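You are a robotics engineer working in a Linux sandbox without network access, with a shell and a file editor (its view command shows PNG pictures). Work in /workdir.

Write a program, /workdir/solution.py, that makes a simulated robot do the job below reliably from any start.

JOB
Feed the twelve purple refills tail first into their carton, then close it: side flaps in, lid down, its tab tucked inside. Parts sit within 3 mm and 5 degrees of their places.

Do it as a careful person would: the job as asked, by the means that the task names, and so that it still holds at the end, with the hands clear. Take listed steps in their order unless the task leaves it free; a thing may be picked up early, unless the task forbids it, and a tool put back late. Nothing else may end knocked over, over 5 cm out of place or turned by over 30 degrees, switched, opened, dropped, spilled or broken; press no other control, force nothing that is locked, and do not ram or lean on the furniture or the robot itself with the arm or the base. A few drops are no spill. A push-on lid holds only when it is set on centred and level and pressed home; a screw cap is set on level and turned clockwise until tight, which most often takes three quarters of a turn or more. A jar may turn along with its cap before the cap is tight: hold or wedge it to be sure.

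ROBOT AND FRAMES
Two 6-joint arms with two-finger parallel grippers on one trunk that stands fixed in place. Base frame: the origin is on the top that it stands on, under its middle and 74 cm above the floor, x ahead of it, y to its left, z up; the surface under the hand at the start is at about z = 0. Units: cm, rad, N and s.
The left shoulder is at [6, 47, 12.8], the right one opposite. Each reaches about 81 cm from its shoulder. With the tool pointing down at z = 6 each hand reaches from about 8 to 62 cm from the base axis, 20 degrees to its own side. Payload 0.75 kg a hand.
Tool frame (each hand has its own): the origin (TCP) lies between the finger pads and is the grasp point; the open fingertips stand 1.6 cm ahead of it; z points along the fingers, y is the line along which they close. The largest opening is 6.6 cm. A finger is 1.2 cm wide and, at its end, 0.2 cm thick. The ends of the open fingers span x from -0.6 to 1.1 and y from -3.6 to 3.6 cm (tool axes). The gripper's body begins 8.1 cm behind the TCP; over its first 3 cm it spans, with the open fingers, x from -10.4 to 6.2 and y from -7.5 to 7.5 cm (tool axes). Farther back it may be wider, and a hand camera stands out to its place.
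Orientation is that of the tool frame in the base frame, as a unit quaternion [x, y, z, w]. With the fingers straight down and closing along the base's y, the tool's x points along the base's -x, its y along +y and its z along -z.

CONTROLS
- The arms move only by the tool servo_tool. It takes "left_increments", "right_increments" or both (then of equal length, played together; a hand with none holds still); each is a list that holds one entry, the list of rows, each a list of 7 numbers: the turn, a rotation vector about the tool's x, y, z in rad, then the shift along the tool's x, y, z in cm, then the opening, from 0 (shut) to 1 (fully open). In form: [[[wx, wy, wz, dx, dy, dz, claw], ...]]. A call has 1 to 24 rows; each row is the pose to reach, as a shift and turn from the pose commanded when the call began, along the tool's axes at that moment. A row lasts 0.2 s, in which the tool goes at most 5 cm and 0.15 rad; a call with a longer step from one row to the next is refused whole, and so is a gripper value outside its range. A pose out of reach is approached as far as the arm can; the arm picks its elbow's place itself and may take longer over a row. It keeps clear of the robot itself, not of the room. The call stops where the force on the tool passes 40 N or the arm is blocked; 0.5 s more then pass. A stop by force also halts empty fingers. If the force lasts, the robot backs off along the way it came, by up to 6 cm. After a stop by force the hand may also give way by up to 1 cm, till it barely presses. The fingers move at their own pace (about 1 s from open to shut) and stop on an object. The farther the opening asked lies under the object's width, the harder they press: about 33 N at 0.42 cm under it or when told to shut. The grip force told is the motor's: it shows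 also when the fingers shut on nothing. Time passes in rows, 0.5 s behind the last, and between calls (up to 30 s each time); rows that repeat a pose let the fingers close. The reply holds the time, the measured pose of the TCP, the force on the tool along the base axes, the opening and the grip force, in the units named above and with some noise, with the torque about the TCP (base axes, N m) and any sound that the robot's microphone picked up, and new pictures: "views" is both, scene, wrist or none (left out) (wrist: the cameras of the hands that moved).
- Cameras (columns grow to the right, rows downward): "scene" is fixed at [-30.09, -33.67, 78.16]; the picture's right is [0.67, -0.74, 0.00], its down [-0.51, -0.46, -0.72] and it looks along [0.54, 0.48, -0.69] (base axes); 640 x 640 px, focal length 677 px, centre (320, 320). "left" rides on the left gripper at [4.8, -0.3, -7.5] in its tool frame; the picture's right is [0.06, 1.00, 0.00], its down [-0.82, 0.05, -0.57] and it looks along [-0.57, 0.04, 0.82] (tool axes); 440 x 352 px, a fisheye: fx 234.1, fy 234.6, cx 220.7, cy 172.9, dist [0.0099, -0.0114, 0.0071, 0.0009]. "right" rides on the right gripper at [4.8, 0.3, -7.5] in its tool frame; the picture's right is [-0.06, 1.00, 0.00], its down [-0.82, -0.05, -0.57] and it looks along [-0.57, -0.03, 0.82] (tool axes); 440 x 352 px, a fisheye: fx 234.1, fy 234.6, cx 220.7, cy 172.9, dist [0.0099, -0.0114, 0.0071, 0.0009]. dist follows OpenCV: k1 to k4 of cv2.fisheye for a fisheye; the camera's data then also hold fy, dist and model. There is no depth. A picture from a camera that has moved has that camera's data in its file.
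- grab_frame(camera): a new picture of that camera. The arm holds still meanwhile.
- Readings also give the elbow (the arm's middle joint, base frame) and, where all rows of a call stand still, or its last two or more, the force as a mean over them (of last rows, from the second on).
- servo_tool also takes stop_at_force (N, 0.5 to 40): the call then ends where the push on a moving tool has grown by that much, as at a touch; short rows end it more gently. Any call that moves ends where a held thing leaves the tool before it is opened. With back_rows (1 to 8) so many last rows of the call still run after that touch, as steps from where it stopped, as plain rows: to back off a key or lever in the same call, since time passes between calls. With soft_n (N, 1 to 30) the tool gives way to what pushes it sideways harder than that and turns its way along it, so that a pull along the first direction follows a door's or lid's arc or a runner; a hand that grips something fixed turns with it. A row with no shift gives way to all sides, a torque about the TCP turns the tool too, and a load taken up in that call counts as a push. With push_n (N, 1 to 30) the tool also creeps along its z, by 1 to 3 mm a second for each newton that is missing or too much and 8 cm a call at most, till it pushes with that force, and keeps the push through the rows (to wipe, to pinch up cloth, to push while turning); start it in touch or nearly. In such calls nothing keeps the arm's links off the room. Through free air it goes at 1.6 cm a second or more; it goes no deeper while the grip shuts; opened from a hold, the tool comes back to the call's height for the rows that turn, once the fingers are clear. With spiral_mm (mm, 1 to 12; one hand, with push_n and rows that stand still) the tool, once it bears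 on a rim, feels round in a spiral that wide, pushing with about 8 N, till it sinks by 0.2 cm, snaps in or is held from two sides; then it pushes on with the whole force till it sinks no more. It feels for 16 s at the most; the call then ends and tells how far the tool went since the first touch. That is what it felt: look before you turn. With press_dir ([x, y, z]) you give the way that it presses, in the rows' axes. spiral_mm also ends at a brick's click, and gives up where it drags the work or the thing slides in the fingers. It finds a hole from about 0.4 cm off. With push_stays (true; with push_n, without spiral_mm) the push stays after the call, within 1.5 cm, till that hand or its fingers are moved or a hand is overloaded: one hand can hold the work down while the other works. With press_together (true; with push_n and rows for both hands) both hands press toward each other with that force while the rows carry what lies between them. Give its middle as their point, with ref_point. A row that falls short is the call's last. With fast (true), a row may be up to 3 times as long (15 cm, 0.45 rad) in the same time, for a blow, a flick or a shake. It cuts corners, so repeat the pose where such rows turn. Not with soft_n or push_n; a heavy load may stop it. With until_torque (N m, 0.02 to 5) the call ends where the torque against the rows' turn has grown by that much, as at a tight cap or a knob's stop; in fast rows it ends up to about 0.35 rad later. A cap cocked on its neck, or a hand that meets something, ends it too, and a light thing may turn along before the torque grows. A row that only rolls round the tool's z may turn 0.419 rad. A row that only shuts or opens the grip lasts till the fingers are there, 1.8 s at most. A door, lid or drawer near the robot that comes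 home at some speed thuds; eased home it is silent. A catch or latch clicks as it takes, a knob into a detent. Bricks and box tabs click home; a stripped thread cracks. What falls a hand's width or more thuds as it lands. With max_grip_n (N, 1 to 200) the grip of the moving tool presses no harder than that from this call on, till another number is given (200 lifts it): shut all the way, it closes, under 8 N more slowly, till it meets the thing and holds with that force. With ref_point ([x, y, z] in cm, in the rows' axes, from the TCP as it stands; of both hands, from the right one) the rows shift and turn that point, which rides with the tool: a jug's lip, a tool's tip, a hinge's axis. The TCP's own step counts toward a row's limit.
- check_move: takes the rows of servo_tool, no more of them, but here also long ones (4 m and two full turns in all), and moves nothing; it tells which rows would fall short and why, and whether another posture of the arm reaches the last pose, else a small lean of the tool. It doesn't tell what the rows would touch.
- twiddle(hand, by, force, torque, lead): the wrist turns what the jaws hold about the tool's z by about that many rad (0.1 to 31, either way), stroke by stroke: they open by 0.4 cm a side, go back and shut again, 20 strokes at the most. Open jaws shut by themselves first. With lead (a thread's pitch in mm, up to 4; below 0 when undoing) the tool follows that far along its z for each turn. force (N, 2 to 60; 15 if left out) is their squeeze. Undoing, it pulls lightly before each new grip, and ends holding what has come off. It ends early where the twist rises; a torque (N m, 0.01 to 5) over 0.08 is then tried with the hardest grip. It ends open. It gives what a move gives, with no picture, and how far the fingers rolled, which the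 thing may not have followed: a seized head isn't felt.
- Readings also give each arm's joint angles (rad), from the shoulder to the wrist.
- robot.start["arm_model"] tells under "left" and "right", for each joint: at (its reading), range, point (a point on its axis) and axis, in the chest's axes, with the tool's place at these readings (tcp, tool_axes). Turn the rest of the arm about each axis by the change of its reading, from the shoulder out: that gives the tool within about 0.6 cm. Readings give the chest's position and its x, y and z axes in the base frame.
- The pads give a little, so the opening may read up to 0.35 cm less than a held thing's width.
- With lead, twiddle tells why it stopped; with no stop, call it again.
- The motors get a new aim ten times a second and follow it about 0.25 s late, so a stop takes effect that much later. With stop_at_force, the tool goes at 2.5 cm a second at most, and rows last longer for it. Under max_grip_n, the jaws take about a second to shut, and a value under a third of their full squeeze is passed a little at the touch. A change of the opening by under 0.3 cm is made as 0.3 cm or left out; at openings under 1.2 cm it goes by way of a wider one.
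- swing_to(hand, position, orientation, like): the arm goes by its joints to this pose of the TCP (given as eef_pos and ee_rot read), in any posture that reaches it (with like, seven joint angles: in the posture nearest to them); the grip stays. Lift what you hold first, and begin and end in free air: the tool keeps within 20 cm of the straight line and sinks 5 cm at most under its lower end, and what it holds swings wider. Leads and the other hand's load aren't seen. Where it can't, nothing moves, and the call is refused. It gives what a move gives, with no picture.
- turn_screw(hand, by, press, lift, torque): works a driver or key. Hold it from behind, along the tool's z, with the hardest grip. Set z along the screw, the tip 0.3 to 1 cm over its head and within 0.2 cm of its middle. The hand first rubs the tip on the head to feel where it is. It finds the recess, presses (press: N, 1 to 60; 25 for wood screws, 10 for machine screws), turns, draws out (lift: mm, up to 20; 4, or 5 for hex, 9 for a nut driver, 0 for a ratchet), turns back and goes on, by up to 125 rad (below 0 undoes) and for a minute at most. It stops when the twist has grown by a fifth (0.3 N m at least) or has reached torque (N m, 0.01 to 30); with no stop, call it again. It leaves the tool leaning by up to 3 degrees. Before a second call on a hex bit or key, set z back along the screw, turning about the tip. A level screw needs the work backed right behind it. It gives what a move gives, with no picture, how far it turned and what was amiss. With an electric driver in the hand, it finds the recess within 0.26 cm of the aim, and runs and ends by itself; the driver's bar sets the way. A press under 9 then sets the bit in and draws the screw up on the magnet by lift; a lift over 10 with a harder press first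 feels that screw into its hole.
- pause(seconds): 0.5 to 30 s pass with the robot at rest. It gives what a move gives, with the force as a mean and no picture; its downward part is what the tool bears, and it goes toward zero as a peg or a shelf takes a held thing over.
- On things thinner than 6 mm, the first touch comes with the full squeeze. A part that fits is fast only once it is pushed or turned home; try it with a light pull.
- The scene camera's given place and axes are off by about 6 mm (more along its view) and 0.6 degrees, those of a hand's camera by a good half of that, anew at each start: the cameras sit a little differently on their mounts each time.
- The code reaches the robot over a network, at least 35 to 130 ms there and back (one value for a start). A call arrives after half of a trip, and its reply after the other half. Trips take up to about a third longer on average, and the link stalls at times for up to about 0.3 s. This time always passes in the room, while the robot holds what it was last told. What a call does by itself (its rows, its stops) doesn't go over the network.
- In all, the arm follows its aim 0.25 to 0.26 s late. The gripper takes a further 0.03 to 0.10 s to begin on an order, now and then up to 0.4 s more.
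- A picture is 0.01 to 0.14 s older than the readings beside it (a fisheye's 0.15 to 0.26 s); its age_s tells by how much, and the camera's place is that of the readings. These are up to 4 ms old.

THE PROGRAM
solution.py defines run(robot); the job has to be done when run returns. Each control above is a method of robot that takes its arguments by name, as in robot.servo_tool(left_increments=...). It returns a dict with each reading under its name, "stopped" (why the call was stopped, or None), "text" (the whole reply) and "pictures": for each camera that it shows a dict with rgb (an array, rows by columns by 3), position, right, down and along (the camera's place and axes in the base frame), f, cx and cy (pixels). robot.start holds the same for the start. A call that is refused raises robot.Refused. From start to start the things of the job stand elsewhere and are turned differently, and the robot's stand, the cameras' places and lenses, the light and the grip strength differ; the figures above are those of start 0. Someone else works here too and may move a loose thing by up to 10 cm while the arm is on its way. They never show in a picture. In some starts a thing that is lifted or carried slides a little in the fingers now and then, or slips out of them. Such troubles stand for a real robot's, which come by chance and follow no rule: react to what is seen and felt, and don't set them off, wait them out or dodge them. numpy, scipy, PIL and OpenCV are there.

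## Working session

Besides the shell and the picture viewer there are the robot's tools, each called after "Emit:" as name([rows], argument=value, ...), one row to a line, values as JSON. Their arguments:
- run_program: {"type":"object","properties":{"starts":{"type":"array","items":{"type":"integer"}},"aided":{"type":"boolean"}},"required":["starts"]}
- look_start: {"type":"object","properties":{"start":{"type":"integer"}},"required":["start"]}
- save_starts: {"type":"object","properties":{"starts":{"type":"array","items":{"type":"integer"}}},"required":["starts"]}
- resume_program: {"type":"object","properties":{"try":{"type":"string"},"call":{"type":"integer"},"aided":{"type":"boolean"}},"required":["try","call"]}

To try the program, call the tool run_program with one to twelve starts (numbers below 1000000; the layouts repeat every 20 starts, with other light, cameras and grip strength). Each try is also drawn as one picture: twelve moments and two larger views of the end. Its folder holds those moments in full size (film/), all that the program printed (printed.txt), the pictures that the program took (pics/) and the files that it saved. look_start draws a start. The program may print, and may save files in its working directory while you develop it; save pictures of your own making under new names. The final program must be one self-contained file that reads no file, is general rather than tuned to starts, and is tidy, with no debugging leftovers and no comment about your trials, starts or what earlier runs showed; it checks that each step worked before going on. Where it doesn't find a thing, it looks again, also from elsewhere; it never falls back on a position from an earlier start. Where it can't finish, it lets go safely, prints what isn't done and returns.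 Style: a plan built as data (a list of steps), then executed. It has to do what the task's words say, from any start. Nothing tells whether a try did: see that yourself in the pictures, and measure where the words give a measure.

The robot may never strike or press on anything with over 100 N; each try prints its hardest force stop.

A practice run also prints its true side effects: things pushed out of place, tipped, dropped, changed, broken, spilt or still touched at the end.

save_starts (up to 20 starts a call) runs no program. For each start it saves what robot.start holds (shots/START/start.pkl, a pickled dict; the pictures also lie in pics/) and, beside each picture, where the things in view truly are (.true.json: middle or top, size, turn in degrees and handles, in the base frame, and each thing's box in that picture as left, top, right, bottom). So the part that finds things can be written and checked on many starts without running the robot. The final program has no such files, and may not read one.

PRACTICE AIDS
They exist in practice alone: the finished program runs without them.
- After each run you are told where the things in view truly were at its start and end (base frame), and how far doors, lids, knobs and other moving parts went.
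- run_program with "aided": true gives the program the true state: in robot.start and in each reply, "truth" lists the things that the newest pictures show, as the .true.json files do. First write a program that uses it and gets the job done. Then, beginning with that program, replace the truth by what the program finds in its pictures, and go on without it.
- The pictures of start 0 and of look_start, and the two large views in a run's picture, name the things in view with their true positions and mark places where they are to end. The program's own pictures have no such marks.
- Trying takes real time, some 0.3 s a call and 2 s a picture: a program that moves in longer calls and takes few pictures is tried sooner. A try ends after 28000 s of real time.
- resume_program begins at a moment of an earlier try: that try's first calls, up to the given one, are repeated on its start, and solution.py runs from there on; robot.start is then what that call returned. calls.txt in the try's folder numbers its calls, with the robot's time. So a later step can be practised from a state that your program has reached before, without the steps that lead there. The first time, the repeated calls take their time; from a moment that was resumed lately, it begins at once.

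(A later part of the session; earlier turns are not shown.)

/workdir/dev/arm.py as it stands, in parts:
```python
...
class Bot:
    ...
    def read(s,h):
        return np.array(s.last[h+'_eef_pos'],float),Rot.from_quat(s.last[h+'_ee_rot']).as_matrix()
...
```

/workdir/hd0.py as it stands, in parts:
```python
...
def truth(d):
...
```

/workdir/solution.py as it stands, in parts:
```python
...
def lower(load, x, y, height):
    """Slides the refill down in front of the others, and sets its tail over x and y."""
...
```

View /workdir/v.png

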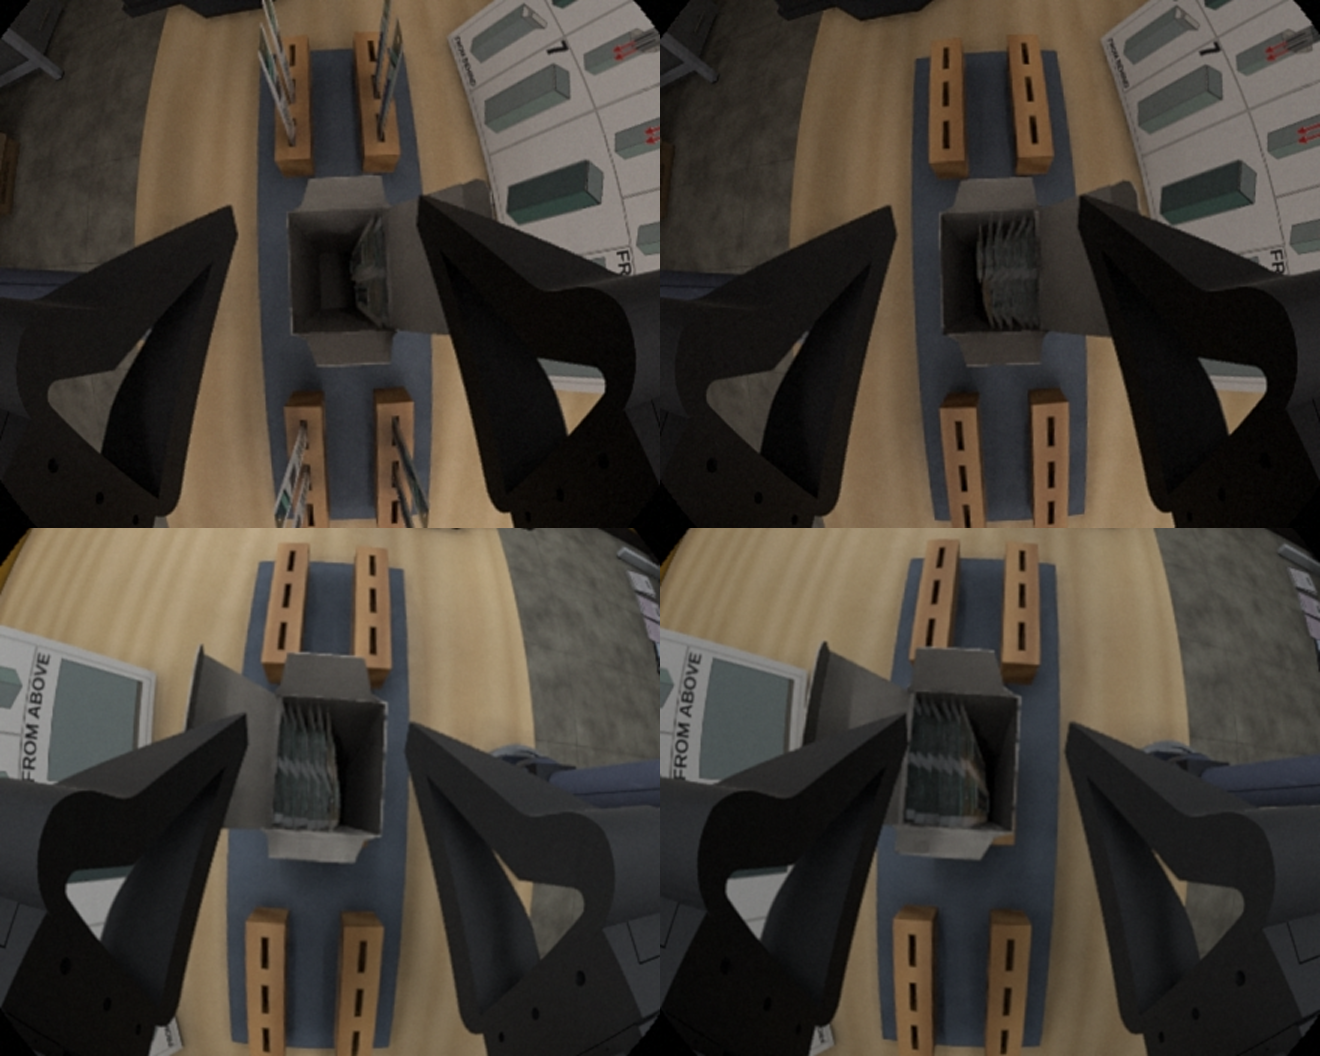

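```bash
cd /workdir && cat > an5.py <<'E'
import json,sys,glob,numpy as np
np.set_printoptions(precision=2,suppress=True,linewidth=190)
rows=[]
for d in sorted(sum([glob.glob(f'runs/{a}_start*') for a in sys.argv[1:]],[])):
    try: L=[json.loads(l) for l in open(d+'/truth.txt')]
    except: continue
    for e in L:
        if e['tag']!='feed refill 12': continue
        O=np.array(e['O']); R=[]
        for t in e['truth']:
            if t['name']=='purple ink refill' and abs(t['centre'][1]-O[1])<4:
                c=np.array(t['centre'])-O; s=9*abs(np.cos(np.radians(t['tilt']))); y=np.radians(t['yaw'])
                R.append((c[0],c[1],c[0]-s*np.cos(y),c[1]-s*np.sin(y),c[0]+s*np.cos(y),c[1]+s*np.sin(y),90-t['tilt']))
        R=np.array(sorted(R,key=lambda r:-r[0]))
        print(d[5:],''.join('AB'[int(r[1]>0)] for r in R),'heads',(R[:,2]*10).round().astype(int),'hy',(abs(R[:,3])*10).round().astype(int),'L',R[:,6].astype(int))
E
python3 an5.py 144 145 146 147 149 150; grep -l "feed refill" runs/1[01]*/*.txt | head -20
```

```text
144_start6000 ABBABABABABA heads [20 20 16 14 12 10  9  7  4  2 -3 -5] hy [11 13 13 12 13 12 13 12 13 10 12 11] L [1 1 3 3 4 4 5 5 5 5 5 5]
144_start6021 ABABABABABAB heads [21 20 17 17 14 13 10  9  6  5  2  1] hy [12 13 12 13 12 13 12 13 12 13 12 11] L [1 2 2 3 3 4 4 5 5 6 6 7]
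144_start6063 AABABABABABB heads [ 21  17  16  14  12   9   8   4   1  -2  -4 -21] hy [12 13 11 13 12 13 12 11 12 13  8 12] L [1 1 2 3 3 3 4 4 4 4 4 0]
144_start6085 ABABBAABABBA heads [ 21  20  16  16  12   2  -3  -4 -10 -11 -16 -21] hy [12 13 12 13 13 13 13  6 12 12 13 12] L [1 2 2 3 4 0 0 0 0 0 0 0]
144_start6107 ABABABABABAB heads [ 22  19  17  15  14  11  10   7   6   4   2 -19] hy [12 13 12 13 11 13 13 13 12 12 12 13] L [1 1 2 2 3 3 4 4 5 5 6 0]
144_start6129 ABABABABABAB heads [21 19 17 16 14 12  9  7  6  4  2 -1] hy [11 12 13 12 13 12 13 12 13 12 12 10] L [1 1 2 3 3 4 4 4 5 5 6 6]
144_start6151 ABABABABABAB heads [ 21  19  17  14  14  11   8   4   1  -2  -5 -19] hy [12 13 12 13 12 12 11 12 12 13 12 13] L [1 1 2 2 3 3 3 3 3 3 3 0]
144_start6176 ABABABABABAB heads [ 21  19  17  15  14  12   8   5   3   1   0 -20] hy [11 13 12 13 12 13 11 13 12 13 11 11] L [1 1 2 2 3 3 3 3 4 4 5 0]
145_start1384 ABABABABABAB heads [21 21 16 15 12  9  9  4  1  0 -5 -6] hy [11 13 12 13 12 13 12 13 13 12 12 13] L [1 1 1 2 2 2 3 3 3 3 3 3]
145_start6042 ABAABABABBAB heads [21 19 17 13 11 10  8  3  3 -3 -5 -9] hy [12 13 12 12 13 12 11 12 12 12 12 12] L [1 1 2 2 2 3 3 3 3 3 3 3]
145_start6063 BABABAABABAB heads [21 19 17 15 10  9  5  2  1 -1 -3 -5] hy [13 12 13 12 13 12  7 13 12 13 12 13] L [1 1 2 2 2 2 2 2 3 3 4 4]
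145_start6085 ABABABABABAB heads [20 20 17 15 12 10  6  3  0 -3 -5 -7] hy [12 13 12 11 12 12 10 14 12 11 12 13] L [0 1 1 2 2 2 2 2 2 2 3 3]
146_start1384 ABABABABABAB heads [20 18 17 15 13 11  8  4  2 -1 -4 -7] hy [ 9 13 12 13 12 13 11 13 12 13 12 13] L [0 0 1 1 2 2 2 2 2 2 2 2]
146_start6000 AABABABABABB heads [ 21  17  15  13  11  10   8   5   4   1  -1 -20] hy [11 12 12 12 13 12 13 12 13 12 12 14] L [1 1 1 2 2 3 3 3 4 4 4 0]
146_start6042 ABABABABABAB heads [20 20 17 15 13 11 10  8  5  3  1 -2] hy [10 14 12 14 12 14 12 14 12 14 12 14] L [0 1 1 1 2 2 3 3 3 4 4 4]
146_start6063 ABABABABABAB heads [20 20 17 15 13 11 10  8  5  2  1 -2] hy [12 14 12 14 12 14 12 14 12 14 12 14] L [0 1 1 1 2 2 3 3 3 3 4 4]
146_start6085 ABABABABABAB heads [20 20 17 15 13 11 10  8  5  3  1 -2] hy [12 14 12 14 12 14 12 14 12 13 12 11] L [0 1 1 1 2 2 3 3 3 3 4 4]
146_start6176 ABABABABABAB heads [20 18 14 14 11 10  7  5  2 -1 -2 -5] hy [12 10 12 13 12 13 12 13 12 12 12 11] L [0 0 0 1 1 2 2 2 2 2 3 3]
147_start1384 BABABABAABAB heads [ 21  19  18  16  14  12  11   9   4   1  -1 -21] hy [13 12 13 12 13 12 13 12 12  8 13 10] L [2 2 3 3 4 4 5 5 5 5 5 0]
147_start6000 BABABAABABBA heads [ 21  19  18  16  14  12   7   7   4   2  -2 -20] hy [13 12 13 12 13 12 12 13 12 13 13 12] L [2 2 3 3 4 4 4 5 5 5 5 0]
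147_start6063 ABABABABBAAB heads [ 21  18  16  13  13  10   5   5   0  -1  -6 -15] hy [12 13 12 13 12 13 13 13 13 12 12 13] L [1 0 2 2 3 3 3 3 3 3 3 1]
147_start6085 ABABABABABAB heads [ 21  19  17  15  14  12   9   7   3   4   0 -18] hy [12 13 12 12 12 13 11 12 12 13 11 13] L [1 1 2 2 3 3 4 4 4 5 5 0]
147_start6107 ABABABABABAB heads [ 19  16  15  13  10   9   6   6   3   1  -2 -17] hy [ 7 13 12 13 12 13 12 13 12 12 12 13] L [0 0 1 1 1 2 2 3 3 4 4 0]
147_start6129 ABABABABAAB heads [20 18 17 14 14 11 10  7  4 -1 -2] hy [12 13 12 13 12 13 12 13 12 12 10] L [2 3 4 4 5 5 6 6 6 6 6]
147_start6176 ABABABABABAB heads [ 21  19  17  16  14  12  10   5   3  -1  -3 -19] hy [12 12 13 12 13 12 13 10 13 10 13  8] L [1 2 2 3 3 4 4 4 4 4 4 0]
149_start1384 ABABABABABAB heads [ 21  18  18  15  14  11  11   8   6   4   2 -19] hy [10 13 12 13 12 13 12 13 12 13 12 13] L [2 2 3 3 4 4 5 5 5 6 6 0]
149_start6000 BABABABABAB heads [ 19  18  16  14  12   9   9   6   4   1 -19] hy [13 12 13 12 13 12 13 12 13 10  5] L [2 3 3 4 4 4 5 5 5 5 0]
149_start6021 ABABABABABAB heads [20 19 16 13 11  9  7  5  2  2 -1 -2] hy [12 11 12 11 12 13 12 13 12 13 12 11] L [1 2 2 2 3 3 4 4 4 5 5 6]
149_start6042 ABABABABABAB heads [ 21  19  18  16  13  12   9   6   5   3  -1 -19] hy [12 13 12 13 12 13 11 13 12 12 12 13] L [2 2 3 3 3 4 4 4 5 5 5 0]
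149_start6063 BABABABABAB heads [ 19  19  16  14  12  11   9   6   5   2 -14] hy [13 12 12 13 12 13 12 13 12 10 11] L [2 3 3 4 4 5 5 5 6 6 2]
149_start6085 ABABABABABAB heads [ 20  19  16  16  13  11   9   7   6   4   1 -18] hy [11 14 12 14 11 14 12 14 12 14 12 13] L [1 2 2 3 3 3 4 4 5 5 5 0]
149_start6107 ABABABABABAB heads [ 20  19  16  16  13  12   9   9   6   4   2 -19] hy [12 13 12 14 11 14 12 13 12 14 12 13] L [1 2 2 3 3 4 4 5 5 5 6 0]
149_start6129 ABABABABABBB heads [ 21  19  16  16  13  12   9   9   6   3  -1 -21] hy [13 12 13 12 13 12 13 12 11 12  7  6] L [1 2 2 3 3 4 4 5 5 5 5 0]
149_start6151 ABABABABABAB heads [21 19 17 17 14 13 10  9  7  5  3 -1] hy [13 13 12 13 13 12 13 13 13 13 13  8] L [1 1 2 3 3 4 4 5 5 6 6 6]
149_start6176 ABABABABABAB heads [ 21  19  18  16  14  12  10   8   5   2  -1 -20] hy [11 13 12 13 12 13 10 13 12 11 12 13] L [2 2 3 3 4 4 5 5 5 5 5 0]
150_start1384 ABABABABABAB heads [21 19 15 14 11  9  5  5  2 -1 -3 -6] hy [12 11 12 13 12 13 12 13 12 13 12 13] L [1 1 1 2 2 2 2 3 3 3 3 4]
150_start6000 ABABABABABAB heads [21 19 16 16 13 11  7  6  2  0 -3 -3] hy [12 13 12 13 12 12 12 11 12 13 12 11] L [2 2 2 3 3 3 3 4 4 4 4 5]
150_start6021 ABABABABABAB heads [21 19 17 14 10  9  7  5  2 -1 -4 -6] hy [12 13 12 10 12 13 12 13 12 12 12 13] L [1 1 2 2 2 2 3 3 3 3 3 4]
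150_start6042 ABABABAABAB heads [21 19 16 15 12  9  7  1  1 -4 -4] hy [12 13 12 13 12 13 11 12 11 12 12] L [3 3 3 4 4 4 4 4 4 4 5]
150_start6063 ABABABABABAB heads [21 19 17 15 11 11  8  6  3  1 -2 -2] hy [12 13 10 13 11 13 11 13 12 13 12 12] L [1 1 2 2 2 3 3 4 4 4 4 5]
150_start6107 ABABABABABAB heads [19 17 15 14 11  9  8  6  2  1 -2 -2] hy [ 8 13 12 13 11 13 12 12 12 13 12 13] L [0 0 1 1 2 2 3 3 3 4 4 5]
150_start6129 ABAABABABABB heads [ 21  19  17  14  12  10   7   3   2  -2  -4 -21] hy [11 13 12 11 13 12 11 12 12 12 11 13] L [1 2 2 3 3 4 4 4 4 4 4 0]
150_start6151 BABABABABAB heads [21 18 15 10 10  5  6 -1  0 -5 -7] hy [13 12 13 13 13 13 12 12 13 12  9] L [3 3 4 3 4 3 4 3 4 4 4]
150_start6176 ABAABABBABBA heads [ 21  19  16  10  10   6   5   0  -2  -3 -18 -21] hy [12 13  7 12 13 12 13  9 12 13 13 12] L [1 1 1 1 2 2 2 2 2 3 0 0]
runs/106_start1021/carry.txt
runs/106_start1021/held.txt
runs/106_start1021/locate.txt
runs/106_start1021/log.txt
runs/106_start1021/printed.txt
runs/106_start1021/release.txt
runs/106_start1021/truth.txt
runs/106_start1384/carry.txt
runs/106_start1384/held.txt
runs/106_start1384/locate.txt
runs/106_start1384/log.txt
runs/106_start1384/printed.txt
runs/106_start1384/release.txt
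runs/106_start1384/truth.txt
runs/109_start1021/extra.txt
runs/109_start1021/held.txt
runs/109_start1021/locate.txt
runs/109_start1021/log.txt
runs/109_start1021/printed.txt
runs/110_start1021/held.txt
```

```bash
cd /workdir; for d in runs/10[0-9]_* runs/11[0-7]_*; do if [ -f $d/truth.txt ]; then echo $d $(wc -l < $d/truth.txt) $(python3 - <<E
import json
L=[json.loads(l) for l in open('$d/truth.txt')]
print(list(L[0].keys()) if isinstance(L[0],dict) else type(L[0]), [e['tag'] for e in L][:3],[e['tag'] for e in L][-1:])
E
); fi; done 2>&1 | cut -c1-220; ls runs/0[3-9]*/truth.txt | wc -l
```

```text
runs/100_start1021 61 ['tag', 'n', 'O', 'truth'] ['astride', 'knock -1 0.34 x 2.0 = 0.70', 'knock +1 0.38 x 3.0 = 1.15'] ['knock +1 0.54 x 2.8 = 1.48']
runs/101_start1021 2 ['tag', 'n', 'O', 'truth'] ['astride', 'knock -1 0.35 x 2.0 = 0.72'] ['knock -1 0.35 x 2.0 = 0.72']
runs/102_start1021 1 ['tag', 'n', 'O', 'truth'] ['astride'] ['astride']
runs/103_start1021 61 ['tag', 'n', 'O', 'truth'] ['astride', 'knock +1 0.20 x 4.1 = 0.84', 'knock +1 0.11 x 4.1 = 0.43'] ['knock +1 0.24 x 3.5 = 0.82']
runs/106_start1021 34 ['tag', 'n', 'O', 'truth'] ['stroke 1', 'stroke 1', 'held feed refill 1'] ['feed refill 9']
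runs/106_start1384 40 ['tag', 'n', 'O', 'truth'] ['stroke 1', 'stroke 1', 'held feed refill 1'] ['feed refill 11']
runs/110_start1021 21 ['tag', 'n', 'O', 'truth'] ['stroke 1', 'held feed refill 1', 'feed refill 1'] ['feed refill 7']
runs/113_start1021 22 ['tag', 'n', 'O', 'truth'] ['stroke 1', 'stroke 1', 'held feed refill 1'] ['feed refill 6']
runs/113_start1384 23 ['tag', 'n', 'O', 'truth'] ['stroke 1', 'stroke 1', 'stroke 1'] ['feed refill 6']
runs/114_start1021 16 ['tag', 'n', 'O', 'truth'] ['stroke 1', 'stroke 1', 'stroke 1'] ['feed refill 4']
runs/114_start1384 15 ['tag', 'n', 'O', 'truth'] ['stroke 1', 'stroke 1', 'held feed refill 1'] ['feed refill 4']
runs/115_start1021 36 ['tag', 'n', 'O', 'truth'] ['stroke 1', 'held feed refill 1', 'feed refill 1'] ['feed refill 12']
runs/115_start1384 39 ['tag', 'n', 'O', 'truth'] ['stroke 1', 'stroke 1', 'held feed refill 1'] ['feed refill 12']
runs/116_start1021 27 ['tag', 'n', 'O', 'truth'] ['stroke 1', 'stroke 1', 'held feed refill 1'] ['feed refill 8']
runs/116_start1384 35 ['tag', 'n', 'O', 'truth'] ['stroke 1', 'stroke 1', 'held feed refill 1'] ['feed refill 9']
runs/117_start1021 34 ['tag', 'n', 'O', 'truth'] ['stroke 1', 'stroke 1', 'held feed refill 1'] ['feed refill 10']
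runs/117_start1384 36 ['tag', 'n', 'O', 'truth'] ['stroke 1', 'stroke 1', 'held feed refill 1'] ['feed refill 9']
68
```

```bash
cd /workdir && cat > an5.py <<'E'
import json,sys,glob,numpy as np
np.set_printoptions(precision=2,suppress=True,linewidth=190)
P=np.repeat([1.63,.98,.33,-.33,-.98,-1.63],2)
def rods(e):
    O=np.array(e['O']); R=[]
    for t in e['truth']:
        if t['name']=='purple ink refill' and abs(t['centre'][1]-O[1])<4 and t['centre'][2]<12:
            c=np.array(t['centre'])-O; s=9*abs(np.cos(np.radians(t['tilt']))); y=np.radians(t['yaw'])
            R.append((c[0],c[1],c[0]-s*np.cos(y),c[1]-s*np.sin(y),c[0]+s*np.cos(y),c[1]+s*np.sin(y),90-t['tilt']))
    return np.array(sorted(R,key=lambda r:-r[0]))
f=lambda v:' '.join('%d'%round(10*a) for a in v)
if __name__=='__main__':
  for d in sorted(sum([glob.glob(f'runs/{a}_start*') for a in sys.argv[1:]],[])):
    try: L=[json.loads(l) for l in open(d+'/truth.txt')]
    except: continue
    L=[e for e in L if isinstance(e,dict) and str(e.get('tag')).startswith(('feed refill 12','refill 12'))]
    for e in L[-1:]:
        R=rods(e)
        if len(R)>9: print(d[5:],''.join('AB'[int(r[1]>0)] for r in R),'C',f(R[:,0]),'| T',f(R[:,4]),'| L',''.join('%d'%min(9,a) for a in R[:,6]))
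E
python3 an5.py '0[3-9]?' '1[01]?' | cut -c1-170
```

```text
049_start3013 ABABABABABBA C 19 16 10 10 5 3 -2 -3 -8 -10 -15 -16 | T 17 14 8 8 3 0 -5 -6 -11 -13 -18 -21 | L 111112222223
049_start3136 ABABABABABAB C 18 15 10 10 4 3 -3 -3 -9 -9 -15 -15 | T 15 12 5 7 -1 -2 -8 -8 -14 -14 -21 -20 | L 223233333343
054_start1021 ABABABABABAB C 19 17 14 12 8 5 2 -1 -4 -6 -10 -12 | T 19 15 12 9 5 2 -1 -6 -10 -12 -16 -20 | L 011222234445
054_start3013 ABBABABAABAB C 18 17 12 10 7 5 2 0 -6 -6 -11 -12 | T 15 14 9 5 2 -1 -4 -6 -12 -12 -19 -20 | L 222334444455
057_start1021 BABABABABAB C 17 14 12 9 7 4 2 -2 -5 -8 -19 | T 14 9 7 4 1 -2 -6 -10 -13 -16 -19 | L 23334455550
057_start1384 ABABABABABAB C 19 17 14 12 9 6 3 0 -4 -7 -9 -12 | T 17 14 11 9 6 1 -2 -5 -9 -12 -14 -18 | L 122223333334
057_start3013 ABABABABABAB C 19 17 14 12 9 7 4 0 -3 -6 -9 -18 | T 17 15 11 9 4 2 -1 -5 -8 -11 -14 -18 | L 112233333330
059_start1021 ABABABABABAB C 19 17 13 11 7 4 -1 -3 -7 -10 -13 -18 | T 19 17 13 11 7 4 -1 -3 -7 -10 -13 -18 | L 000000000000
067_start1021 ABABABABABAB C 20 17 14 10 8 5 1 -1 -4 -7 -10 -17 | T 20 17 14 8 6 3 -1 -3 -6 -10 -13 -17 | L 000111111220
067_start1384 ABABABABABAB C 20 18 15 13 10 8 4 1 -3 -5 -8 -16 | T 20 16 13 10 7 5 1 -2 -8 -10 -14 -16 | L 011222223340
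072_start1021 ABABABABABBA C 19 17 11 11 5 4 -2 -2 -7 -8 -14 -16 | T 17 14 8 8 2 1 -7 -5 -12 -13 -19 -21 | L 122222323333
075_start1021 ABABABBABABA C 18 15 10 10 3 3 -2 -3 -9 -10 -15 -16 | T 16 12 7 7 0 0 -5 -6 -12 -13 -18 -21 | L 122222222223
081_start1021 ABABABBAABA C 15 12 7 6 0 0 -5 -6 -12 -12 -19 | T 20 14 9 8 2 2 -3 -4 -10 -12 -19 | L -3-1-1-1-1-1-1-1-100
081_start1384 ABABBABAABA C 15 11 6 6 0 -1 -6 -7 -12 -12 -19 | T 20 14 9 9 3 2 -3 -5 -10 -10 -19 | L -3-2-2-2-2-2-2-1-1-10
087_start1384 BABABABAABBA C 19 17 13 10 7 5 2 0 -4 -6 -11 -18 | T 17 15 11 8 4 2 -1 -3 -7 -9 -14 -18 | L 111122222220
088_start1021 ABABABABABBA C 19 17 13 12 6 5 0 -1 -7 -7 -12 -15 | T 17 15 11 10 4 3 -2 -3 -9 -9 -14 -20 | L 111111111113
088_start1384 ABBAABBABABA C 19 17 12 10 5 5 -1 -2 -7 -9 -13 -20 | T 17 15 10 8 3 2 -4 -5 -10 -12 -16 -20 | L 111112222220
090_start1021 ABABBABABABA C 18 16 11 11 5 4 0 -2 -7 -10 -13 -16 | T 15 13 6 8 0 -1 -5 -7 -13 -15 -19 -22 | L 223233334344
090_start1384 ABABABABABBA C 18 17 11 11 6 4 -1 -1 -8 -8 -13 -15 | T 16 14 8 8 3 -1 -6 -6 -13 -13 -18 -21 | L 122223333334
091_start1021 ABBABABABABA C 19 17 12 11 6 4 0 -2 -6 -9 -12 -19 | T 19 15 10 9 3 2 -3 -5 -9 -12 -15 -21 | L 011121222221
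091_start1384 ABBAABBABABA C 19 17 12 11 5 5 -1 -2 -7 -8 -12 -16 | T 19 15 10 9 3 2 -4 -5 -10 -11 -17 -21 | L 011112222233
092_start1021 ABABABBAABAB C 20 20 14 5 1 1 -5 -6 -12 -12 -17 -18 | T 20 20 14 8 4 4 -2 -3 -10 -9 -15 -18 | L 000-2-2-2-2-2-1-2-10
092_start1384 AABABABBABAB C 20 13 9 5 4 -1 -3 -8 -9 -15 -16 -21 | T 20 16 9 5 4 -1 -3 -8 -9 -15 -16 -21 | L 0-20000000000
093_start1021 ABABABABABAB C 14 11 7 5 0 -2 -7 -8 -14 -14 -20 -20 | T 14 11 7 5 0 -2 -7 -8 -14 -14 -20 -20 | L 000000000000
096_start1021 BABABABAABAB C 20 17 15 12 10 7 5 2 -3 -5 -9 -11 | T 20 17 13 10 7 4 2 -3 -8 -10 -14 -17 | L 001122233334
096_start1384 ABABABABABAB C 19 17 14 9 6 5 -2 -2 -6 -8 -11 -13 | T 17 15 11 4 3 0 -5 -5 -9 -11 -16 -18 | L 112323222233
097_start1021 BABABABABABA C 19 17 14 11 9 6 4 1 -1 -4 -6 -9 | T 16 12 9 5 3 -2 -4 -8 -10 -13 -15 -20 | L 233445566667
097_start1384 BABABABABABA C 19 18 14 11 9 6 4 1 -1 -4 -6 -9 | T 17 15 9 6 3 0 -4 -7 -9 -12 -15 -18 | L 123344555566
098_start1021 BABABABABABA C 19 17 14 12 9 7 4 1 -2 -5 -8 -11 | T 17 14 11 7 4 1 -2 -5 -8 -11 -14 -19 | L 122334444445
098_start1384 BABABABABABA C 20 18 15 12 10 7 4 2 -1 -3 -6 -8 | T 18 16 12 9 5 2 -2 -4 -7 -11 -14 -16 | L 112233444555
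115_start1021 ABABABABABAB C 20 17 14 12 9 5 2 -1 -5 -9 -11 -15 | T 20 17 14 12 7 5 2 -1 -5 -9 -11 -15 | L 000010000000
115_start1384 ABABABABABAB C 20 18 14 11 8 5 2 -1 -4 -8 -9 -14 | T 20 18 14 11 8 5 2 -1 -4 -8 -9 -14 | L 000000000000
119_start1021 BAABABABABAB C 19 17 13 10 7 4 1 -2 -5 -7 -11 -13 | T 17 15 11 8 5 1 -2 -5 -8 -12 -17 -19 | L 111112222344
```

```bash
cd /workdir && cat > an6.py <<'E'
import json,sys,glob,numpy as np
from an5 import *
for d in sorted(sum([glob.glob(f'runs/{a}') for a in sys.argv[1:]],[])):
    try: L=[json.loads(l) for l in open(d+'/truth.txt')]
    except: continue
    print(d[5:]); prev=None
    for e in L:
        if e['tag'].startswith(('held','stroke')): continue
        R=rods(e)
        if len(R)==0: continue
        s=' '.join((''.join('AB'[int(r[1]>0)] for r in R),'C',f(R[:,0]),'| T',f(R[:,4]),'| L',''.join('%d'%min(9,a) for a in R[:,6]),'y',''.join('%d'%max(0,round(abs(a)*10-10)) for a in R[:,1])))
        if s!=prev: print('  ',e['tag'][-14:],s)
        prev=s
E
python3 an6.py 049_start3136 075_start1021 | cut -c1-170; ls runs/049_start3136 runs/075_start1021 | head -30
```

```text
049_start3136
   feed refill 1 A C 12 | T 12 | L 0 y 3
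   feed refill 2 AB C 18 14 | T 13 9 | L 33 y 20
   feed refill 3 ABB C 18 14 9 | T 13 9 4 | L 333 y 203
   feed refill 4 ABBA C 18 14 9 7 | T 13 9 4 1 | L 3334 y 2030
   feed refill 5 ABBAA C 18 14 9 8 3 | T 13 9 4 3 -2 | L 33333 y 30113
   feed refill 6 ABBAAB C 18 15 10 9 4 2 | T 15 12 7 6 1 -4 | L 222224 y 203022
   feed refill 7 ABBAABB C 18 15 10 9 4 2 -2 | T 15 12 7 6 1 -3 -7 | L 2222233 y 2030223
   feed refill 8 ABABABBA C 19 15 10 10 4 3 -3 -4 | T 16 12 5 7 -1 -2 -8 -10 | L 22323334 y 30223122
   feed refill 9 ABABABBAA C 19 15 10 10 4 3 -3 -4 -9 | T 16 12 5 7 -1 -2 -8 -10 -15 | L 223233344 y 302231222
   feed refill 10 ABABABABAB C 18 15 10 10 4 4 -3 -3 -8 -10 | T 15 12 5 7 -1 -1 -8 -8 -13 -16 | L 2232333334 y 3012222322
   feed refill 11 ABABABABABB C 18 14 9 9 3 3 -3 -4 -9 -10 -15 | T 15 11 4 6 -2 -2 -8 -9 -14 -15 -20 | L 22323333333 y 20032313223
   feed refill 12 ABABABABABAB C 18 15 10 10 4 3 -3 -3 -9 -9 -15 -15 | T 15 12 5 7 -1 -2 -8 -8 -14 -14 -21 -20 | L 223233333343 y 200323132313
075_start1021
   feed refill 1 A C 17 | T 14 | L 2 y 0
   feed refill 2 AB C 18 14 | T 15 11 | L 22 y 00
   feed refill 3 ABB C 18 15 10 | T 15 12 7 | L 222 y 013
   feed refill 4 ABBA C 19 15 11 8 | T 16 12 8 3 | L 2223 y 0022
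   feed refill 5 ABABA C 18 15 9 8 4 | T 15 12 3 3 -2 | L 22434 y 00222
   feed refill 6 BABAB C 15 9 8 5 1 | T 12 4 3 0 -5 | L 23334 y 02222
   feed refill 7 BBABB C 15 9 4 2 -2 | T 12 4 -1 -3 -7 | L 23333 y 03123
   feed refill 8 ABABABBA C 18 15 9 9 4 2 -2 -6 | T 15 12 4 4 -1 -3 -7 -11 | L 22333333 y 00222221
   feed refill 9 ABABABABA C 18 15 9 9 4 2 -3 -3 -8 | T 15 12 4 6 -1 -3 -9 -9 -14 | L 223233444 y 003222223
   feed refill 10 BBABABAB C 15 9 4 3 -3 -3 -8 -11 | T 12 6 -1 -2 -9 -8 -14 -17 | L 22334344 y 13131323
   feed refill 11 BBBABABB C 15 9 2 -3 -3 -9 -10 -18 | T 12 6 -3 -9 -8 -15 -16 -21 | L 22343442 y 13313233
   feed refill 12 ABABABBABABA C 18 15 10 10 3 3 -2 -3 -9 -10 -15 -16 | T 16 12 7 7 0 0 -5 -6 -12 -13 -18 -21 | L 122222222223 y 003232231323
runs/049_start3136:
0436_l_fill.pkl
0440_l_fill.pkl
calls.txt
carry.txt
film
film.png
held.txt
locate.txt
log.txt
pics
printed.txt
release.txt
solution.py
state_16_432.txt
state_4_29.txt
truth.txt

runs/075_start1021:
0543_l_fill.pkl
0547_l_fill.pkl
calls.txt
carry.txt
creep.txt
film
film.png
held.txt
locate.txt
log.txt
pics
```

```bash
cd /workdir && python3 - <<'E'
import re
for r in ('049_start3136','075_start1021'):
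    s=open(f'runs/{r}/solution.py').read()
    print('=====',r,len(s))
    i=s.rfind('def lower(')
    print(s[i:i+3300] if i>=0 else 'none')
E
```

```text
===== 049_start3136 53156
def lower(load, x, y, height):
    """Slides the refill down in front of the others, and sets its tail over x and y."""
    arm = load.arm
    mouth, low, out = load.where()[0][0], max(x - 0.4, -2.1), np.sign(y)
    middle = mouth + (low - mouth) * (0.5 if low < mouth else 0.3)
    arm.move(load.pose([mouth, 0.9 * out, 17]), load.pose([middle, 1.05 * out, 14], 0.5),
             load.pose([low, 1.1 * out, 8], 1.3), load.pose([low, 1.1 * out, height + 0.9], LEAN), speed=0.8)
    arm.locate()
    load.bring([max(x - 0.25, -2.1), 1.1 * out, height], [0.25, 0.2, 0.3], 3, 0.4, LEAN)
    if load.where()[0][2] > height + 1:
        raise Trouble("the refill does not slide down")
    arm.creep(load.tail, [x, y])


def let_go(arm, tight):
    """Opens a little and draws off. A refill that a tight place holds up is taken again and pushed down."""
    arm.load = None
    arm.grip(0.8)
    p, R = arm.pose()
    if tight:
        arm.grip(0)
        arm.move((p - [0, 0, 0.9], R), speed=0.5)
        arm.grip(0.8)
    arm.move((p + [0, 0, 2.5], R), speed=1)
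    arm.move(steep(arm, 0.3, 0, 26), opening=5.3)
    arm.locate()
    arm.move(steep(arm, 0, 12, 27))


def feed(cell, attempt, hand, mouth, place, height):
    """One refill from its rack to its place, which is in the row across from the hand."""
    arm = cell.arms[hand]
    for other in cell.arms.values():
        if other is not arm and abs(other.pose()[0][1]) < 22:
            park(other)
    try:
        if arm.load is None:
            pick(arm)
        enter(arm.load, max(mouth - 0.3 * attempt, -1.8), -0.6 * arm.side)
    except Dropped:
        cell.slots.insert(0, arm.load.slot)
        arm.load = None
        raise
    with suppress(Dropped):        # from here on, it can only fall into the carton
        lower(arm.load, place, -1.22 * arm.side, height)
    let_go(arm, tight=place < -1.9)


# ---------------------------------------------------------------- the closure

PINCH = 4.45               # the opening that stands the tab upright under the lid


def fingertip(arm, R, x, y, height, opening):
    """The pose that has the front finger's lowest corner at x and y, and that high over the rim."""
    across = R[:, 1] * np.sign(R[0, 1])
    return np.array([x, y * arm.side, RIM + height]) + across * opening / 2 - R @ TIP, R


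def flat(arm, x, y, height, opening=0.0, twist=10):
    """Fingers that come from the side, twisted so that the back one is the higher."""
    return fingertip(arm, arm.tilted(FLAT) @ turn([0, 0, np.radians(twist) * arm.side]), x, y, height, opening)


def astride(arm, x, height, opening, roll):
    """Fingers astride the lid, rolled so that the back one reaches down to the carton's wall."""
    return fingertip(arm, arm.tilted(STEEP, -roll), x, 0, height, opening)


def stand_by(arm):
    arm.move((np.array([0, 14 * arm.side, 27]), arm.tilted(FLAT)), opening=OPENING)


def view_from_above(arm):
    arm.move(steep(arm, 0, -1, 27), opening=OPENING)
    return arm.look()


def fold_flap(cell, attempt, hand, x, opening, twist):
    """Sweeps the flap on the hand's side inward with the front finger, which stays on it."""
    arm = cell.arms[hand]
    stand_by(arm)
    cell.survey()
    arm.look()
    arm.move(flat(arm, -3, 6, 2, OPENING, twist))
    arm.locate()
    outside
===== 075_start1021 55195
def lower(load, x, y, corner):
    arm = load.arm; height=corner-LENGTH+DEPTH; lean=1.5 if x>0.7 else 1.7
    mouth, low, out = load.where()[0][0], max(x - 0.45, -2.02), np.sign(y)
    side=SIDES[int(D.step.split()[-1])-1]
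    middle = mouth + (low - mouth) * (0.5 if low < mouth else 0.3)
    arm.move(load.pose([mouth, 0.85 * out, 17]), load.pose([middle, 0.95 * out, 14],.3),
             load.pose([low, (side-.2) * out, 8],1), load.pose([low, (side-.2) * out, height + 0.9], lean), speed=0.8)
    arm.locate()
    load.bring([low, (side-.2) * out, height], [0.25, 0.2, 0.15], 3, 0.4, lean)
    arm.locate()
    edge_to(load,1,(side-.05)*out,.05,.1)
    edge_to(load,0,max(x-.15,-2.05),.06,.2)
    edge_to(load,1,side*out,.04,.08)
    edge_to(load,0,x,.04,.15)
def _lg(arm, tight):
    arm.load = None
    arm.grip(0.8)
    p, R = arm.pose()
    arm.move((p + [0, 0, 2.0], R), speed=1)
    arm.move(steep(arm, 0, 0, 26))
    arm.locate()
    arm.move(steep(arm, 0, 12, 27))
_let_go=_lg
_lg2=let_go
def let_go(arm,tight):
    _lg2(arm,False)
    if any(t['name']=='purple ink refill' and t['tilt']>93 and abs(t['centre'][1]-D.O[1])<4 for t in D.truth): raise KeyboardInterrupt
_run2=run
def run(robot):
    try: _run2(robot)
    except KeyboardInterrupt: print('toppled forward at',D.step)
XS=[1.42,1.11,.72,.41,.02,-.29,-.68,-.99,-1.38,-1.68,-2.05,-2.05]
SIDES=[1.22]*10+[1.3,1.3]
PLAN[4:16]=[Step(f"feed refill {n + 1}", feed, (("left","right","right","left")[n%4], min(-0.2,.22-.17*n), XS[n], [21,20.2,19.8,19.8,19.8,20.3][n//2]), 1) for n in range(12)]
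def put_back(arm): pass
fill_only()
```

```bash
cd /workdir && python3 - <<'E'
import json,glob,numpy as np
from an5 import *
for d in sorted(glob.glob('runs/0[3-9]*')+glob.glob('runs/1[0-3]*')):
    try: L=[json.loads(l) for l in open(d+'/truth.txt')]
    except: continue
    L=[e for e in L if isinstance(e,dict) and 'O' in e]
    K=[e for e in L if not e['tag'].startswith(('held','stroke','feed','knock'))]
    if not K: continue
    out=[];prev=None
    for e in K:
        R=rods(e)
        if len(R)<5: continue
        s=''.join('%d'%min(9,abs(a)) for a in R[:,6])
        if s!=prev: out.append(e['tag'][-12:].replace(' ','_')+':'+s)
        prev=s
    print(d[5:],' '.join(out[:3]+['..']+out[-2:] if len(out)>5 else out)[:200])
E
ls runs/05[0-3]*; 
```

```text
049_start3013 end:111112222223
049_start3136 end:223233333343
053_start1021 open:33400 open:34420 open:3344200 .. open:234456677 open:344567777
054_start1021 before:011222234445 x0.8:001000012223 x0.1:003222211100 x0.6:003333221110
054_start3013 before:222334444455 x0.8:122112222333 x0.1:122110000111 x0.6:122011000000
055_start1021 before:011222234445 x0.9:011211123334 x0.5:011210011112 .. r_press_lid:012221 r_press_lid:122221
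056_start1021 before:011222234445 x0.9:011211123334 x0.5:011211011112 .. -1.37_4N_[]:888776655443 back:777665544332
057_start1021 end:23334455550 end:223334455550
057_start1384 end:122223333334
057_start3013 end:112233333330
058_start1021 
058_start1384 
058_start3013 
059_start1021 down:11220 bring:11222 down:111223 .. creep:00000000000 end:000000000000
059_start1626 
059_start3013 down:12220 bring:122200 creep:12220 .. down:11222223 creep:11222233
060_start1021 creased:000000000000
061_start1021 creased:000000000000 lifted:00000000000 -1.33_16.3_]:000000000000 .. both_1.3:55555554433 both_0.5:55544444433
062_start1021 -1.44_16.17]:555444444332 -1.44_16.17]:555555444332 -1.45_16.18]:555444444332 .. -1.6__16.27]:333222222110 -1.53_16.28]:443333332211
063_start1021 -6.____8.56]:000000000000 -3.99__7.94]:00000000000 -3.99__7.96]:11111111111 .. -3.99__8.07]:11111111111 -3.96__8.09]:5544444332
064_start1384 start:122223333334 tilted:344555555666 v1:112233334445 .. tilted:433221100112 v7:322110011223
065_start1384 start:122223333334 shut:112223333344 shut:011223333444 .. shut:554433221100 open:655443322110
066_start1384 start:122223333334 shut:112233344455 open:011223344555 .. open:665544332210 shut:122334232223
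067_start1021 end:000111111220
067_start1384 end:011222223340
071_start1021 25.2__29.34]:000000000000 -2.87_17.85]:222333333334 -3.05_17.87]:000000000001 -3.11_17.85]:766666665543 -2.87_17.66]:554444443321
072_start1021 end:122222323333
075_start1021 end:122222222223
075_start3013 end:000001112223
076_start1021 lower_lid568:122222223223 lower_lid572:000111111111 meet_lid581:443433333332 .. fake_tuck631:222221111110 fake_tuck634:000000000000
078_start1021 lower_lid:112122222220 lower_lid:333332222222 meet_lid:433333322222 .. push_-1.1:122333 back:223334
080_start1021 end:345556
080_start3013 end:4566778
081_start1021 end:311111111000
081_start1384 end:322222211110
084_start3136 
087_start1384 end:111122222220
088_start1021 end:111111111113
088_start1384 end:111112222220
090_start1021 end:223233334344
090_start1384 end:122223333334
091_start1021 end:011121222221
091_start1384 end:011112222233
092_start1021 end:000222221210 tipped:223300011112 end:000222211110
092_start1384 end:020000000000 tipped:224223323333 end:002111112222
093_start1021 end:000000000000 tipped:432233222222 end:231111111110
096_start1021 end:001122233334 he_left_flap:001122233344 the_lid_down:012333445
096_start1384 end:112323222233 e_right_flap:112323222223 he_left_flap:123232223 the_lid_down:1332223
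097_start1021 astride:6444443322 drawn:8666655444 thrown:2444555667 back:2344555667 end:233445566667
097_start1384 astride:7765544332 drawn:9987665544 thrown:5543322110 .. back:1234455667 end:123344555566
098_start1021 astride:5433322211 drawn:7555444333 thrown:3556677778 .. he_left_flap:122334455555 the_lid_down:123455566
098_start1384 astride:5433333221 drawn:7655554443 thrown:3455555666 .. he_left_flap:112234456 the_lid_down:1234556
099_start1021 astride:122334455666 __pushed:233445566777 __pushed:334455667787 .. __pushed:334455667787 __pushed:233445566777
100_start1021 
101_start1021 
102_start1021 astride:122334455666
103_start1021 astride:122334455666
119_start1021 end:111112222344
runs/050_start3013:
calls.txt
carry.txt
film
film.png
held.txt
locate.txt
log.txt
pics
printed.txt
release.txt
solution.py
state_4_28.txt
truth.txt

runs/051_start3013:
calls.txt
film
film.png
locate.txt
log.txt
pics
printed.txt
solution.py
state_4_28.txt
trial.txt

runs/052_start1021:
calls.txt
carry.txt
creep.txt
film
film.png
held.txt
locate.txt
log.txt
pics
printed.txt
release.txt
solution.py
state_4_27.txt
truth.txt

runs/052_start1384:
calls.txt
carry.txt
creep.txt
film
film.png
held.txt
locate.txt
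log.txt
pics
printed.txt
release.txt
solution.py
state_4_28.txt
truth.txt

runs/052_start3013:
calls.txt
carry.txt
creep.txt
film
film.png
held.txt
locate.txt
log.txt
pics
printed.txt
release.txt
solution.py
state_4_28.txt
truth.txt

runs/053_start1021:
0061_l_n.pkl
0107_r_n.pkl
0151_l_n.pkl
0187_r_n.pkl
0228_l_n.pkl
0276_r_n.pkl
0312_l_n.pkl
0344_r_n.pkl
0381_l_n.pkl
0432_r_n.pkl
0437_l_fill.pkl
0441_l_fill.pkl
calls.txt
carry.txt
creep.txt
film
film.png
held.txt
locate.txt
log.txt
pics
printed.txt
release.txt
solution.py
state_4_27.txt
truth.txt

runs/053_start3013:
calls.txt
carry.txt
creep.txt
extra.txt
film
film.png
held.txt
locate.txt
log.txt
pics
printed.txt
solution.py
state_4_29.txt
```

```bash
cd /workdir && diff src/c_arm.py src/c2_arm.py; cat mk.sh; grep -n "ajar" src/*.py | grep -v "^src/e" | head
```

```text
9a10
> STROKE_SLACK = DEAD_BAND * [-1, 1, 1, 1, -1, -1]          # the same at the end of a stroke
112c113
<         self.load = None
---
>         self.load, self.leads = None, []
204c205
<         aims = list(self.aims(self.as_read(*self.meant) if pressing else self.reading(), [pose], 1.0, 6))
---
>         aims = list(self.aims(self.as_read(*self.meant) if pressing else self.reading(), [pose], 1.0, 14))
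222,236c223,241
<     def creep(self, point, goal):
<         """Edges a point of the tool frame to an x and y by shoulder and elbow, which slip least."""
<         for _ in range(16):
<             p, R = self.pose()
<             gap = goal - (p + R @ point)[:2]
<             if abs(gap).max() < 0.07:
<                 break
<             J = self.jacobian(self.joints())[:, [0, 2]]
<             motion = self.cell.axes.T @ (J[:3] + np.cross(J[3:].T, self.reading()[1] @ point).T)
<             change = np.linalg.solve(motion[:2], gap)
<             change = np.where(abs(change) > 0.001, np.clip(change, -0.003, 0.003), 0)
<             slack = self.slack.copy()
<             slack[[0, 2]] = np.where(change, DEAD_BAND[[0, 2]] * np.sign(change), slack[[0, 2]])
<             step = J @ (change + 0.3 * (slack - self.slack)[[0, 2]])
<             self.play([(self.aim[0] + step[:3], turn(step[3:]) @ self.aim[1], slack)] * 2)
---
>     def relax(self):
>         """Takes the strain off the joints, so that the tool stays put."""
>         slack = np.clip(self.slack, -0.2 * DEAD_BAND, 0.2 * DEAD_BAND)
>         step = self.jacobian(self.joints()) @ (slack - self.slack)
>         self.play([(self.aim[0] + step[:3], turn(step[3:]) @ self.aim[1], slack)])
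> 
>     def lead(self):
>         p, R = self.reading()
>         return np.r_[self.aim[0] - p, turn_of(self.aim[1] @ R.T)]
> 
>     def knows_lead(self):
>         """Whether the last strokes still tell how far the aim has to lead the tool."""
>         return bool(self.leads) and (abs(self.lead() - self.leads[-1]) < [1.5, 1.5, 1.5, 0.04, 0.04, 0.04]).all()
> 
>     def stroke(self, poses):
>         """Plays a row for each pose. Like strokes trail alike, so the last ones tell how far to lead this one."""
>         lead = np.mean(self.leads[-5:] or [self.lead()], 0)
>         self.play([(p + lead[:3], turn(lead[3:]) @ R, STROKE_SLACK) for p, R in (self.as_read(*pose) for pose in poses)])
>         self.leads.append(self.lead())
261c266
<     def locate(self):
---
>     def locate(self, noise=EDGE_NOISE):
271c276
<         camera, match, firmness = fit_board(start, cell.slots, free, guess, EDGE_NOISE ** 2 * np.linalg.inv(doubt))
---
>         camera, match, firmness = fit_board(start, cell.slots, free, guess, noise ** 2 * np.linalg.inv(doubt))
276c281
<         self.offsets.learn(key, offset, to_nudge.T @ firmness @ to_nudge / EDGE_NOISE ** 2)
---
>         self.offsets.learn(key, offset, to_nudge.T @ firmness @ to_nudge / noise ** 2)
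294a300
>         self.ajar = 90             # the lid's angle, in degrees, when it was last seen
#!/bin/sh
cd /workdir/src; cat "$@" > ../solution.py
src/c2_arm.py:300:        self.ajar = 90             # the lid's angle, in degrees, when it was last seen
src/d_job.py:275:    """Holds the lid ajar under the fingertips."""
src/d_job.py:328:    """The right hand holds the lid ajar, the left pinches the tab under, and the right presses both home."""
src/f4_close.py:171:    """The right hand holds the lid ajar, the left turns the tab under, and the right presses both home."""
src/f4_close.py:184:    cell.ajar = lid_angle(view_from_above(left))
src/f4_close.py:185:    if cell.ajar > 4:
```

```bash
cd /workdir && for r in 072_start1021 088_start1021 090_start1021 091_start1384; do echo == $r; grep -nE "^(XS|SIDES|PLAN\[)" runs/$r/solution.py | cut -c1-260; done; python3 an6.py 049_start3013 090_start1021 054_start3013| cut -c1-150 | head -48
```

```text
== 072_start1021
1244:PLAN[4:16]=[Step(f"feed refill {n + 1}", feed, (("left","right","right","left")[n%4], max(-1.8,min(-0.2,X(n)-0.7)), X(n), [21,20.2,19.8,19.8,19.8,20.3][n//2]), 1) for n in range(12)]
== 088_start1021
1257:XS=[1.405-.645*(n//2)-.23*(n%2) for n in range(12)]
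1266:PLAN[4:16]=[Step(f"feed refill {n + 1}", feed, (("left","right","right","left")[n%4], n), 3) for n in range(12)]
== 090_start1021
1265:XS=[1.50,1.21,.77]+[.53-.65*((n-2)//2)+.24*(1-n%2) for n in range(3,12)]
1275:PLAN[4:16]=[Step(f"feed refill {n + 1}", feed, (("left","right","right","left")[n%4], n), 3) for n in range(12)]
== 091_start1384
1276:XS=[1.50,1.22,.81]+[.56-.65*((n-2)//2)+.24*(1-n%2) for n in range(3,12)]
1284:PLAN[4:16]=[Step(f"feed refill {n + 1}", feed, (("left","right","right","left")[n%4], n), 3) for n in range(12)]
049_start3013
   feed refill 1 A C 17 | T 11 | L 4 y 0
   feed refill 2 AB C 17 13 | T 11 7 | L 44 y 01
   feed refill 3 ABB C 17 14 9 | T 11 8 3 | L 444 y 011
   feed refill 4 ABBA C 18 15 10 8 | T 15 12 7 5 | L 2222 y 0113
   feed refill 5 ABBAA C 18 15 10 8 3 | T 15 12 7 5 -2 | L 22223 y 01130
   feed refill 6 ABBAAB C 19 15 11 9 4 0 | T 16 12 8 4 -1 -5 | L 222333 y 022103
   feed refill 7 ABBAABB C 19 15 11 9 4 1 -4 | T 16 12 8 4 -1 -4 -9 | L 2223333 y 0221033
   feed refill 8 ABBAABAB C 19 16 11 10 4 2 -4 -4 | T 16 13 8 7 1 -3 -10 -9 | L 22222343 y 01131202
   feed refill 9 ABBAABABA C 19 16 11 10 5 3 -2 -4 -8 | T 16 13 8 7 2 -2 -7 -9 -13 | L 222223333 y 011312121
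   feed refill 10 ABBAABABAB C 18 15 10 9 4 2 -3 -4 -9 -12 | T 16 12 7 6 1 -1 -6 -7 -12 -17 | L 1222222223 y 0222030303
   feed refill 11 ABBAABABABB C 18 15 10 9 4 2 -3 -5 -9 -12 -16 | T 16 12 7 6 1 -1 -6 -8 -12 -17 -21 | L 12222222233 y 03320303033
   feed refill 12 ABABABABABBA C 19 16 10 10 5 3 -2 -3 -8 -10 -15 -16 | T 17 14 8 8 3 0 -5 -6 -11 -13 -18 -21 | L 111112222223 y 023212222213
054_start3013
   feed refill 1 A C 17 | T 12 | L 3 y 3
   feed refill 2 AB C 18 17 | T 15 12 | L 23 y 23
   feed refill 3 ABA C 13 12 -6 | T 15 14 10 | L -1-1-10 y 323
   feed refill 4 ABBA C 18 17 12 -8 | T 15 14 9 6 | L 222-9 y 3223
   feed refill 5 ABBAA C 18 17 12 10 -11 | T 15 14 9 5 0 | L 2223-7 y 32123
   feed refill 6 ABBABA C 18 17 12 10 6 -13 | T 15 14 9 5 1 -4 | L 22233-6 y 322213
   feed refill 7 ABBABAA C 18 17 12 10 6 3 -15 | T 15 14 9 5 1 -2 -7 | L 222333-5 y 3212133
   feed refill 8 ABBABABA C 19 18 13 10 7 4 1 -15 | T 16 15 10 5 2 -1 -4 -9 | L 2223333-4 y 23313132
   feed refill 9 ABBABABAA C 18 17 13 10 7 4 0 -2 -18 | T 15 14 10 5 2 -1 -5 -8 -18 | L 222333340 y 321213223
   feed refill 10 ABBABABAAB C 18 17 13 10 7 5 2 0 -5 -7 | T 15 14 10 5 2 -1 -4 -6 -11 -15 | L 2223344445 y 3212132230
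   feed refill 11 ABBABABAABA C 19 18 13 11 8 6 2 1 -5 -6 -11 | T 16 15 10 6 3 0 -4 -5 -11 -12 -17 | L 22233444444 y 32132323313
   feed refill 12 ABBABABAABAB C 18 17 12 10 7 5 2 0 -6 -6 -11 -12 | T 15 14 9 5 2 -1 -4 -6 -12 -12 -19 -20 | L 222334444455 y 233132312321
   x0.8 ABBABABAABAB C 18 17 12 7 4 2 -1 -3 -9 -9 -14 -15 | T 16 14 9 5 2 -1 -4 -6 -12 -14 -19 -20 | L 122112222333 y 233132322322
   x0.1 ABBABABAABAB C 18 17 12 4 1 -1 -4 -6 -12 -12 -17 -17 | T 16 14 9 6 3 -1 -4 -6 -12 -14 -19 -19 | L 122-1-10000111 y 233232322322
   x0.6 ABBABABAABAB C 18 17 12 6 0 -1 -5 -6 -12 -13 -18 -20 | T 16 14 9 6 2 1 -5 -6 -12 -13 -18 -20 | L 1220-1-1000000 y 233132322323
   up ABBABABAABAB C 18 17 12 7 0 -1 -5 -6 -12 -13 -18 -20 | T 16 14 9 7 2 1 -5 -6 -12 -13 -18 -20 | L 1220-1-1000000 y 233132322323
090_start1021
   feed refill 1 A C 17 | T 12 | L 3 y 2
   feed refill 2 AB C 18 14 | T 13 8 | L 34 y 13
   feed refill 3 ABB C 18 16 10 | T 15 11 4 | L 234 y 132
   feed refill 4 ABBA C 19 16 12 9 | T 16 11 7 4 | L 2333 y 3101
   feed refill 5 ABBAA C 19 16 12 9 5 | T 16 11 7 4 0 | L 23333 y 31012
   feed refill 6 ABBAAB C 19 16 12 10 5 3 | T 16 11 7 5 0 -2 | L 233333 y 310121
   feed refill 7 ABBABAB C 18 17 12 11 5 4 0 | T 15 14 9 6 0 -1 -5 | L 2223333 y 3212122
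   feed refill 8 ABBABABA C 18 17 12 11 5 4 0 -4 | T 15 14 9 6 0 -1 -5 -10 | L 22233334 y 32121220
   feed refill 9 ABABABBAA C 18 16 11 11 4 4 -1 -3 -7 | T 15 13 6 8 -1 -1 -6 -8 -13 | L 223233334 y 322131202
   feed refill 10 ABABBABAAB C 18 17 11 11 5 4 -1 -3 -7 -10 | T 15 14 6 8 0 -1 -6 -8 -13 -16 | L 2232333344 y 2322223012
   feed refill 11 ABABBABAABB C 18 16 11 11 5 4 -1 -3 -7 -10 -14 | T 15 13 6 8 0 -1 -6 -8 -12 -15 -19 | L 22323333333 y 23122230123
   feed refill 12 ABABBABABABA C 18 16 11 11 5 4 0 -2 -7 -10 -13 -16 | T 15 13 6 8 0 -1 -5 -7 -13 -15 -19 -22 | L 223233334344 y 322123201322
```

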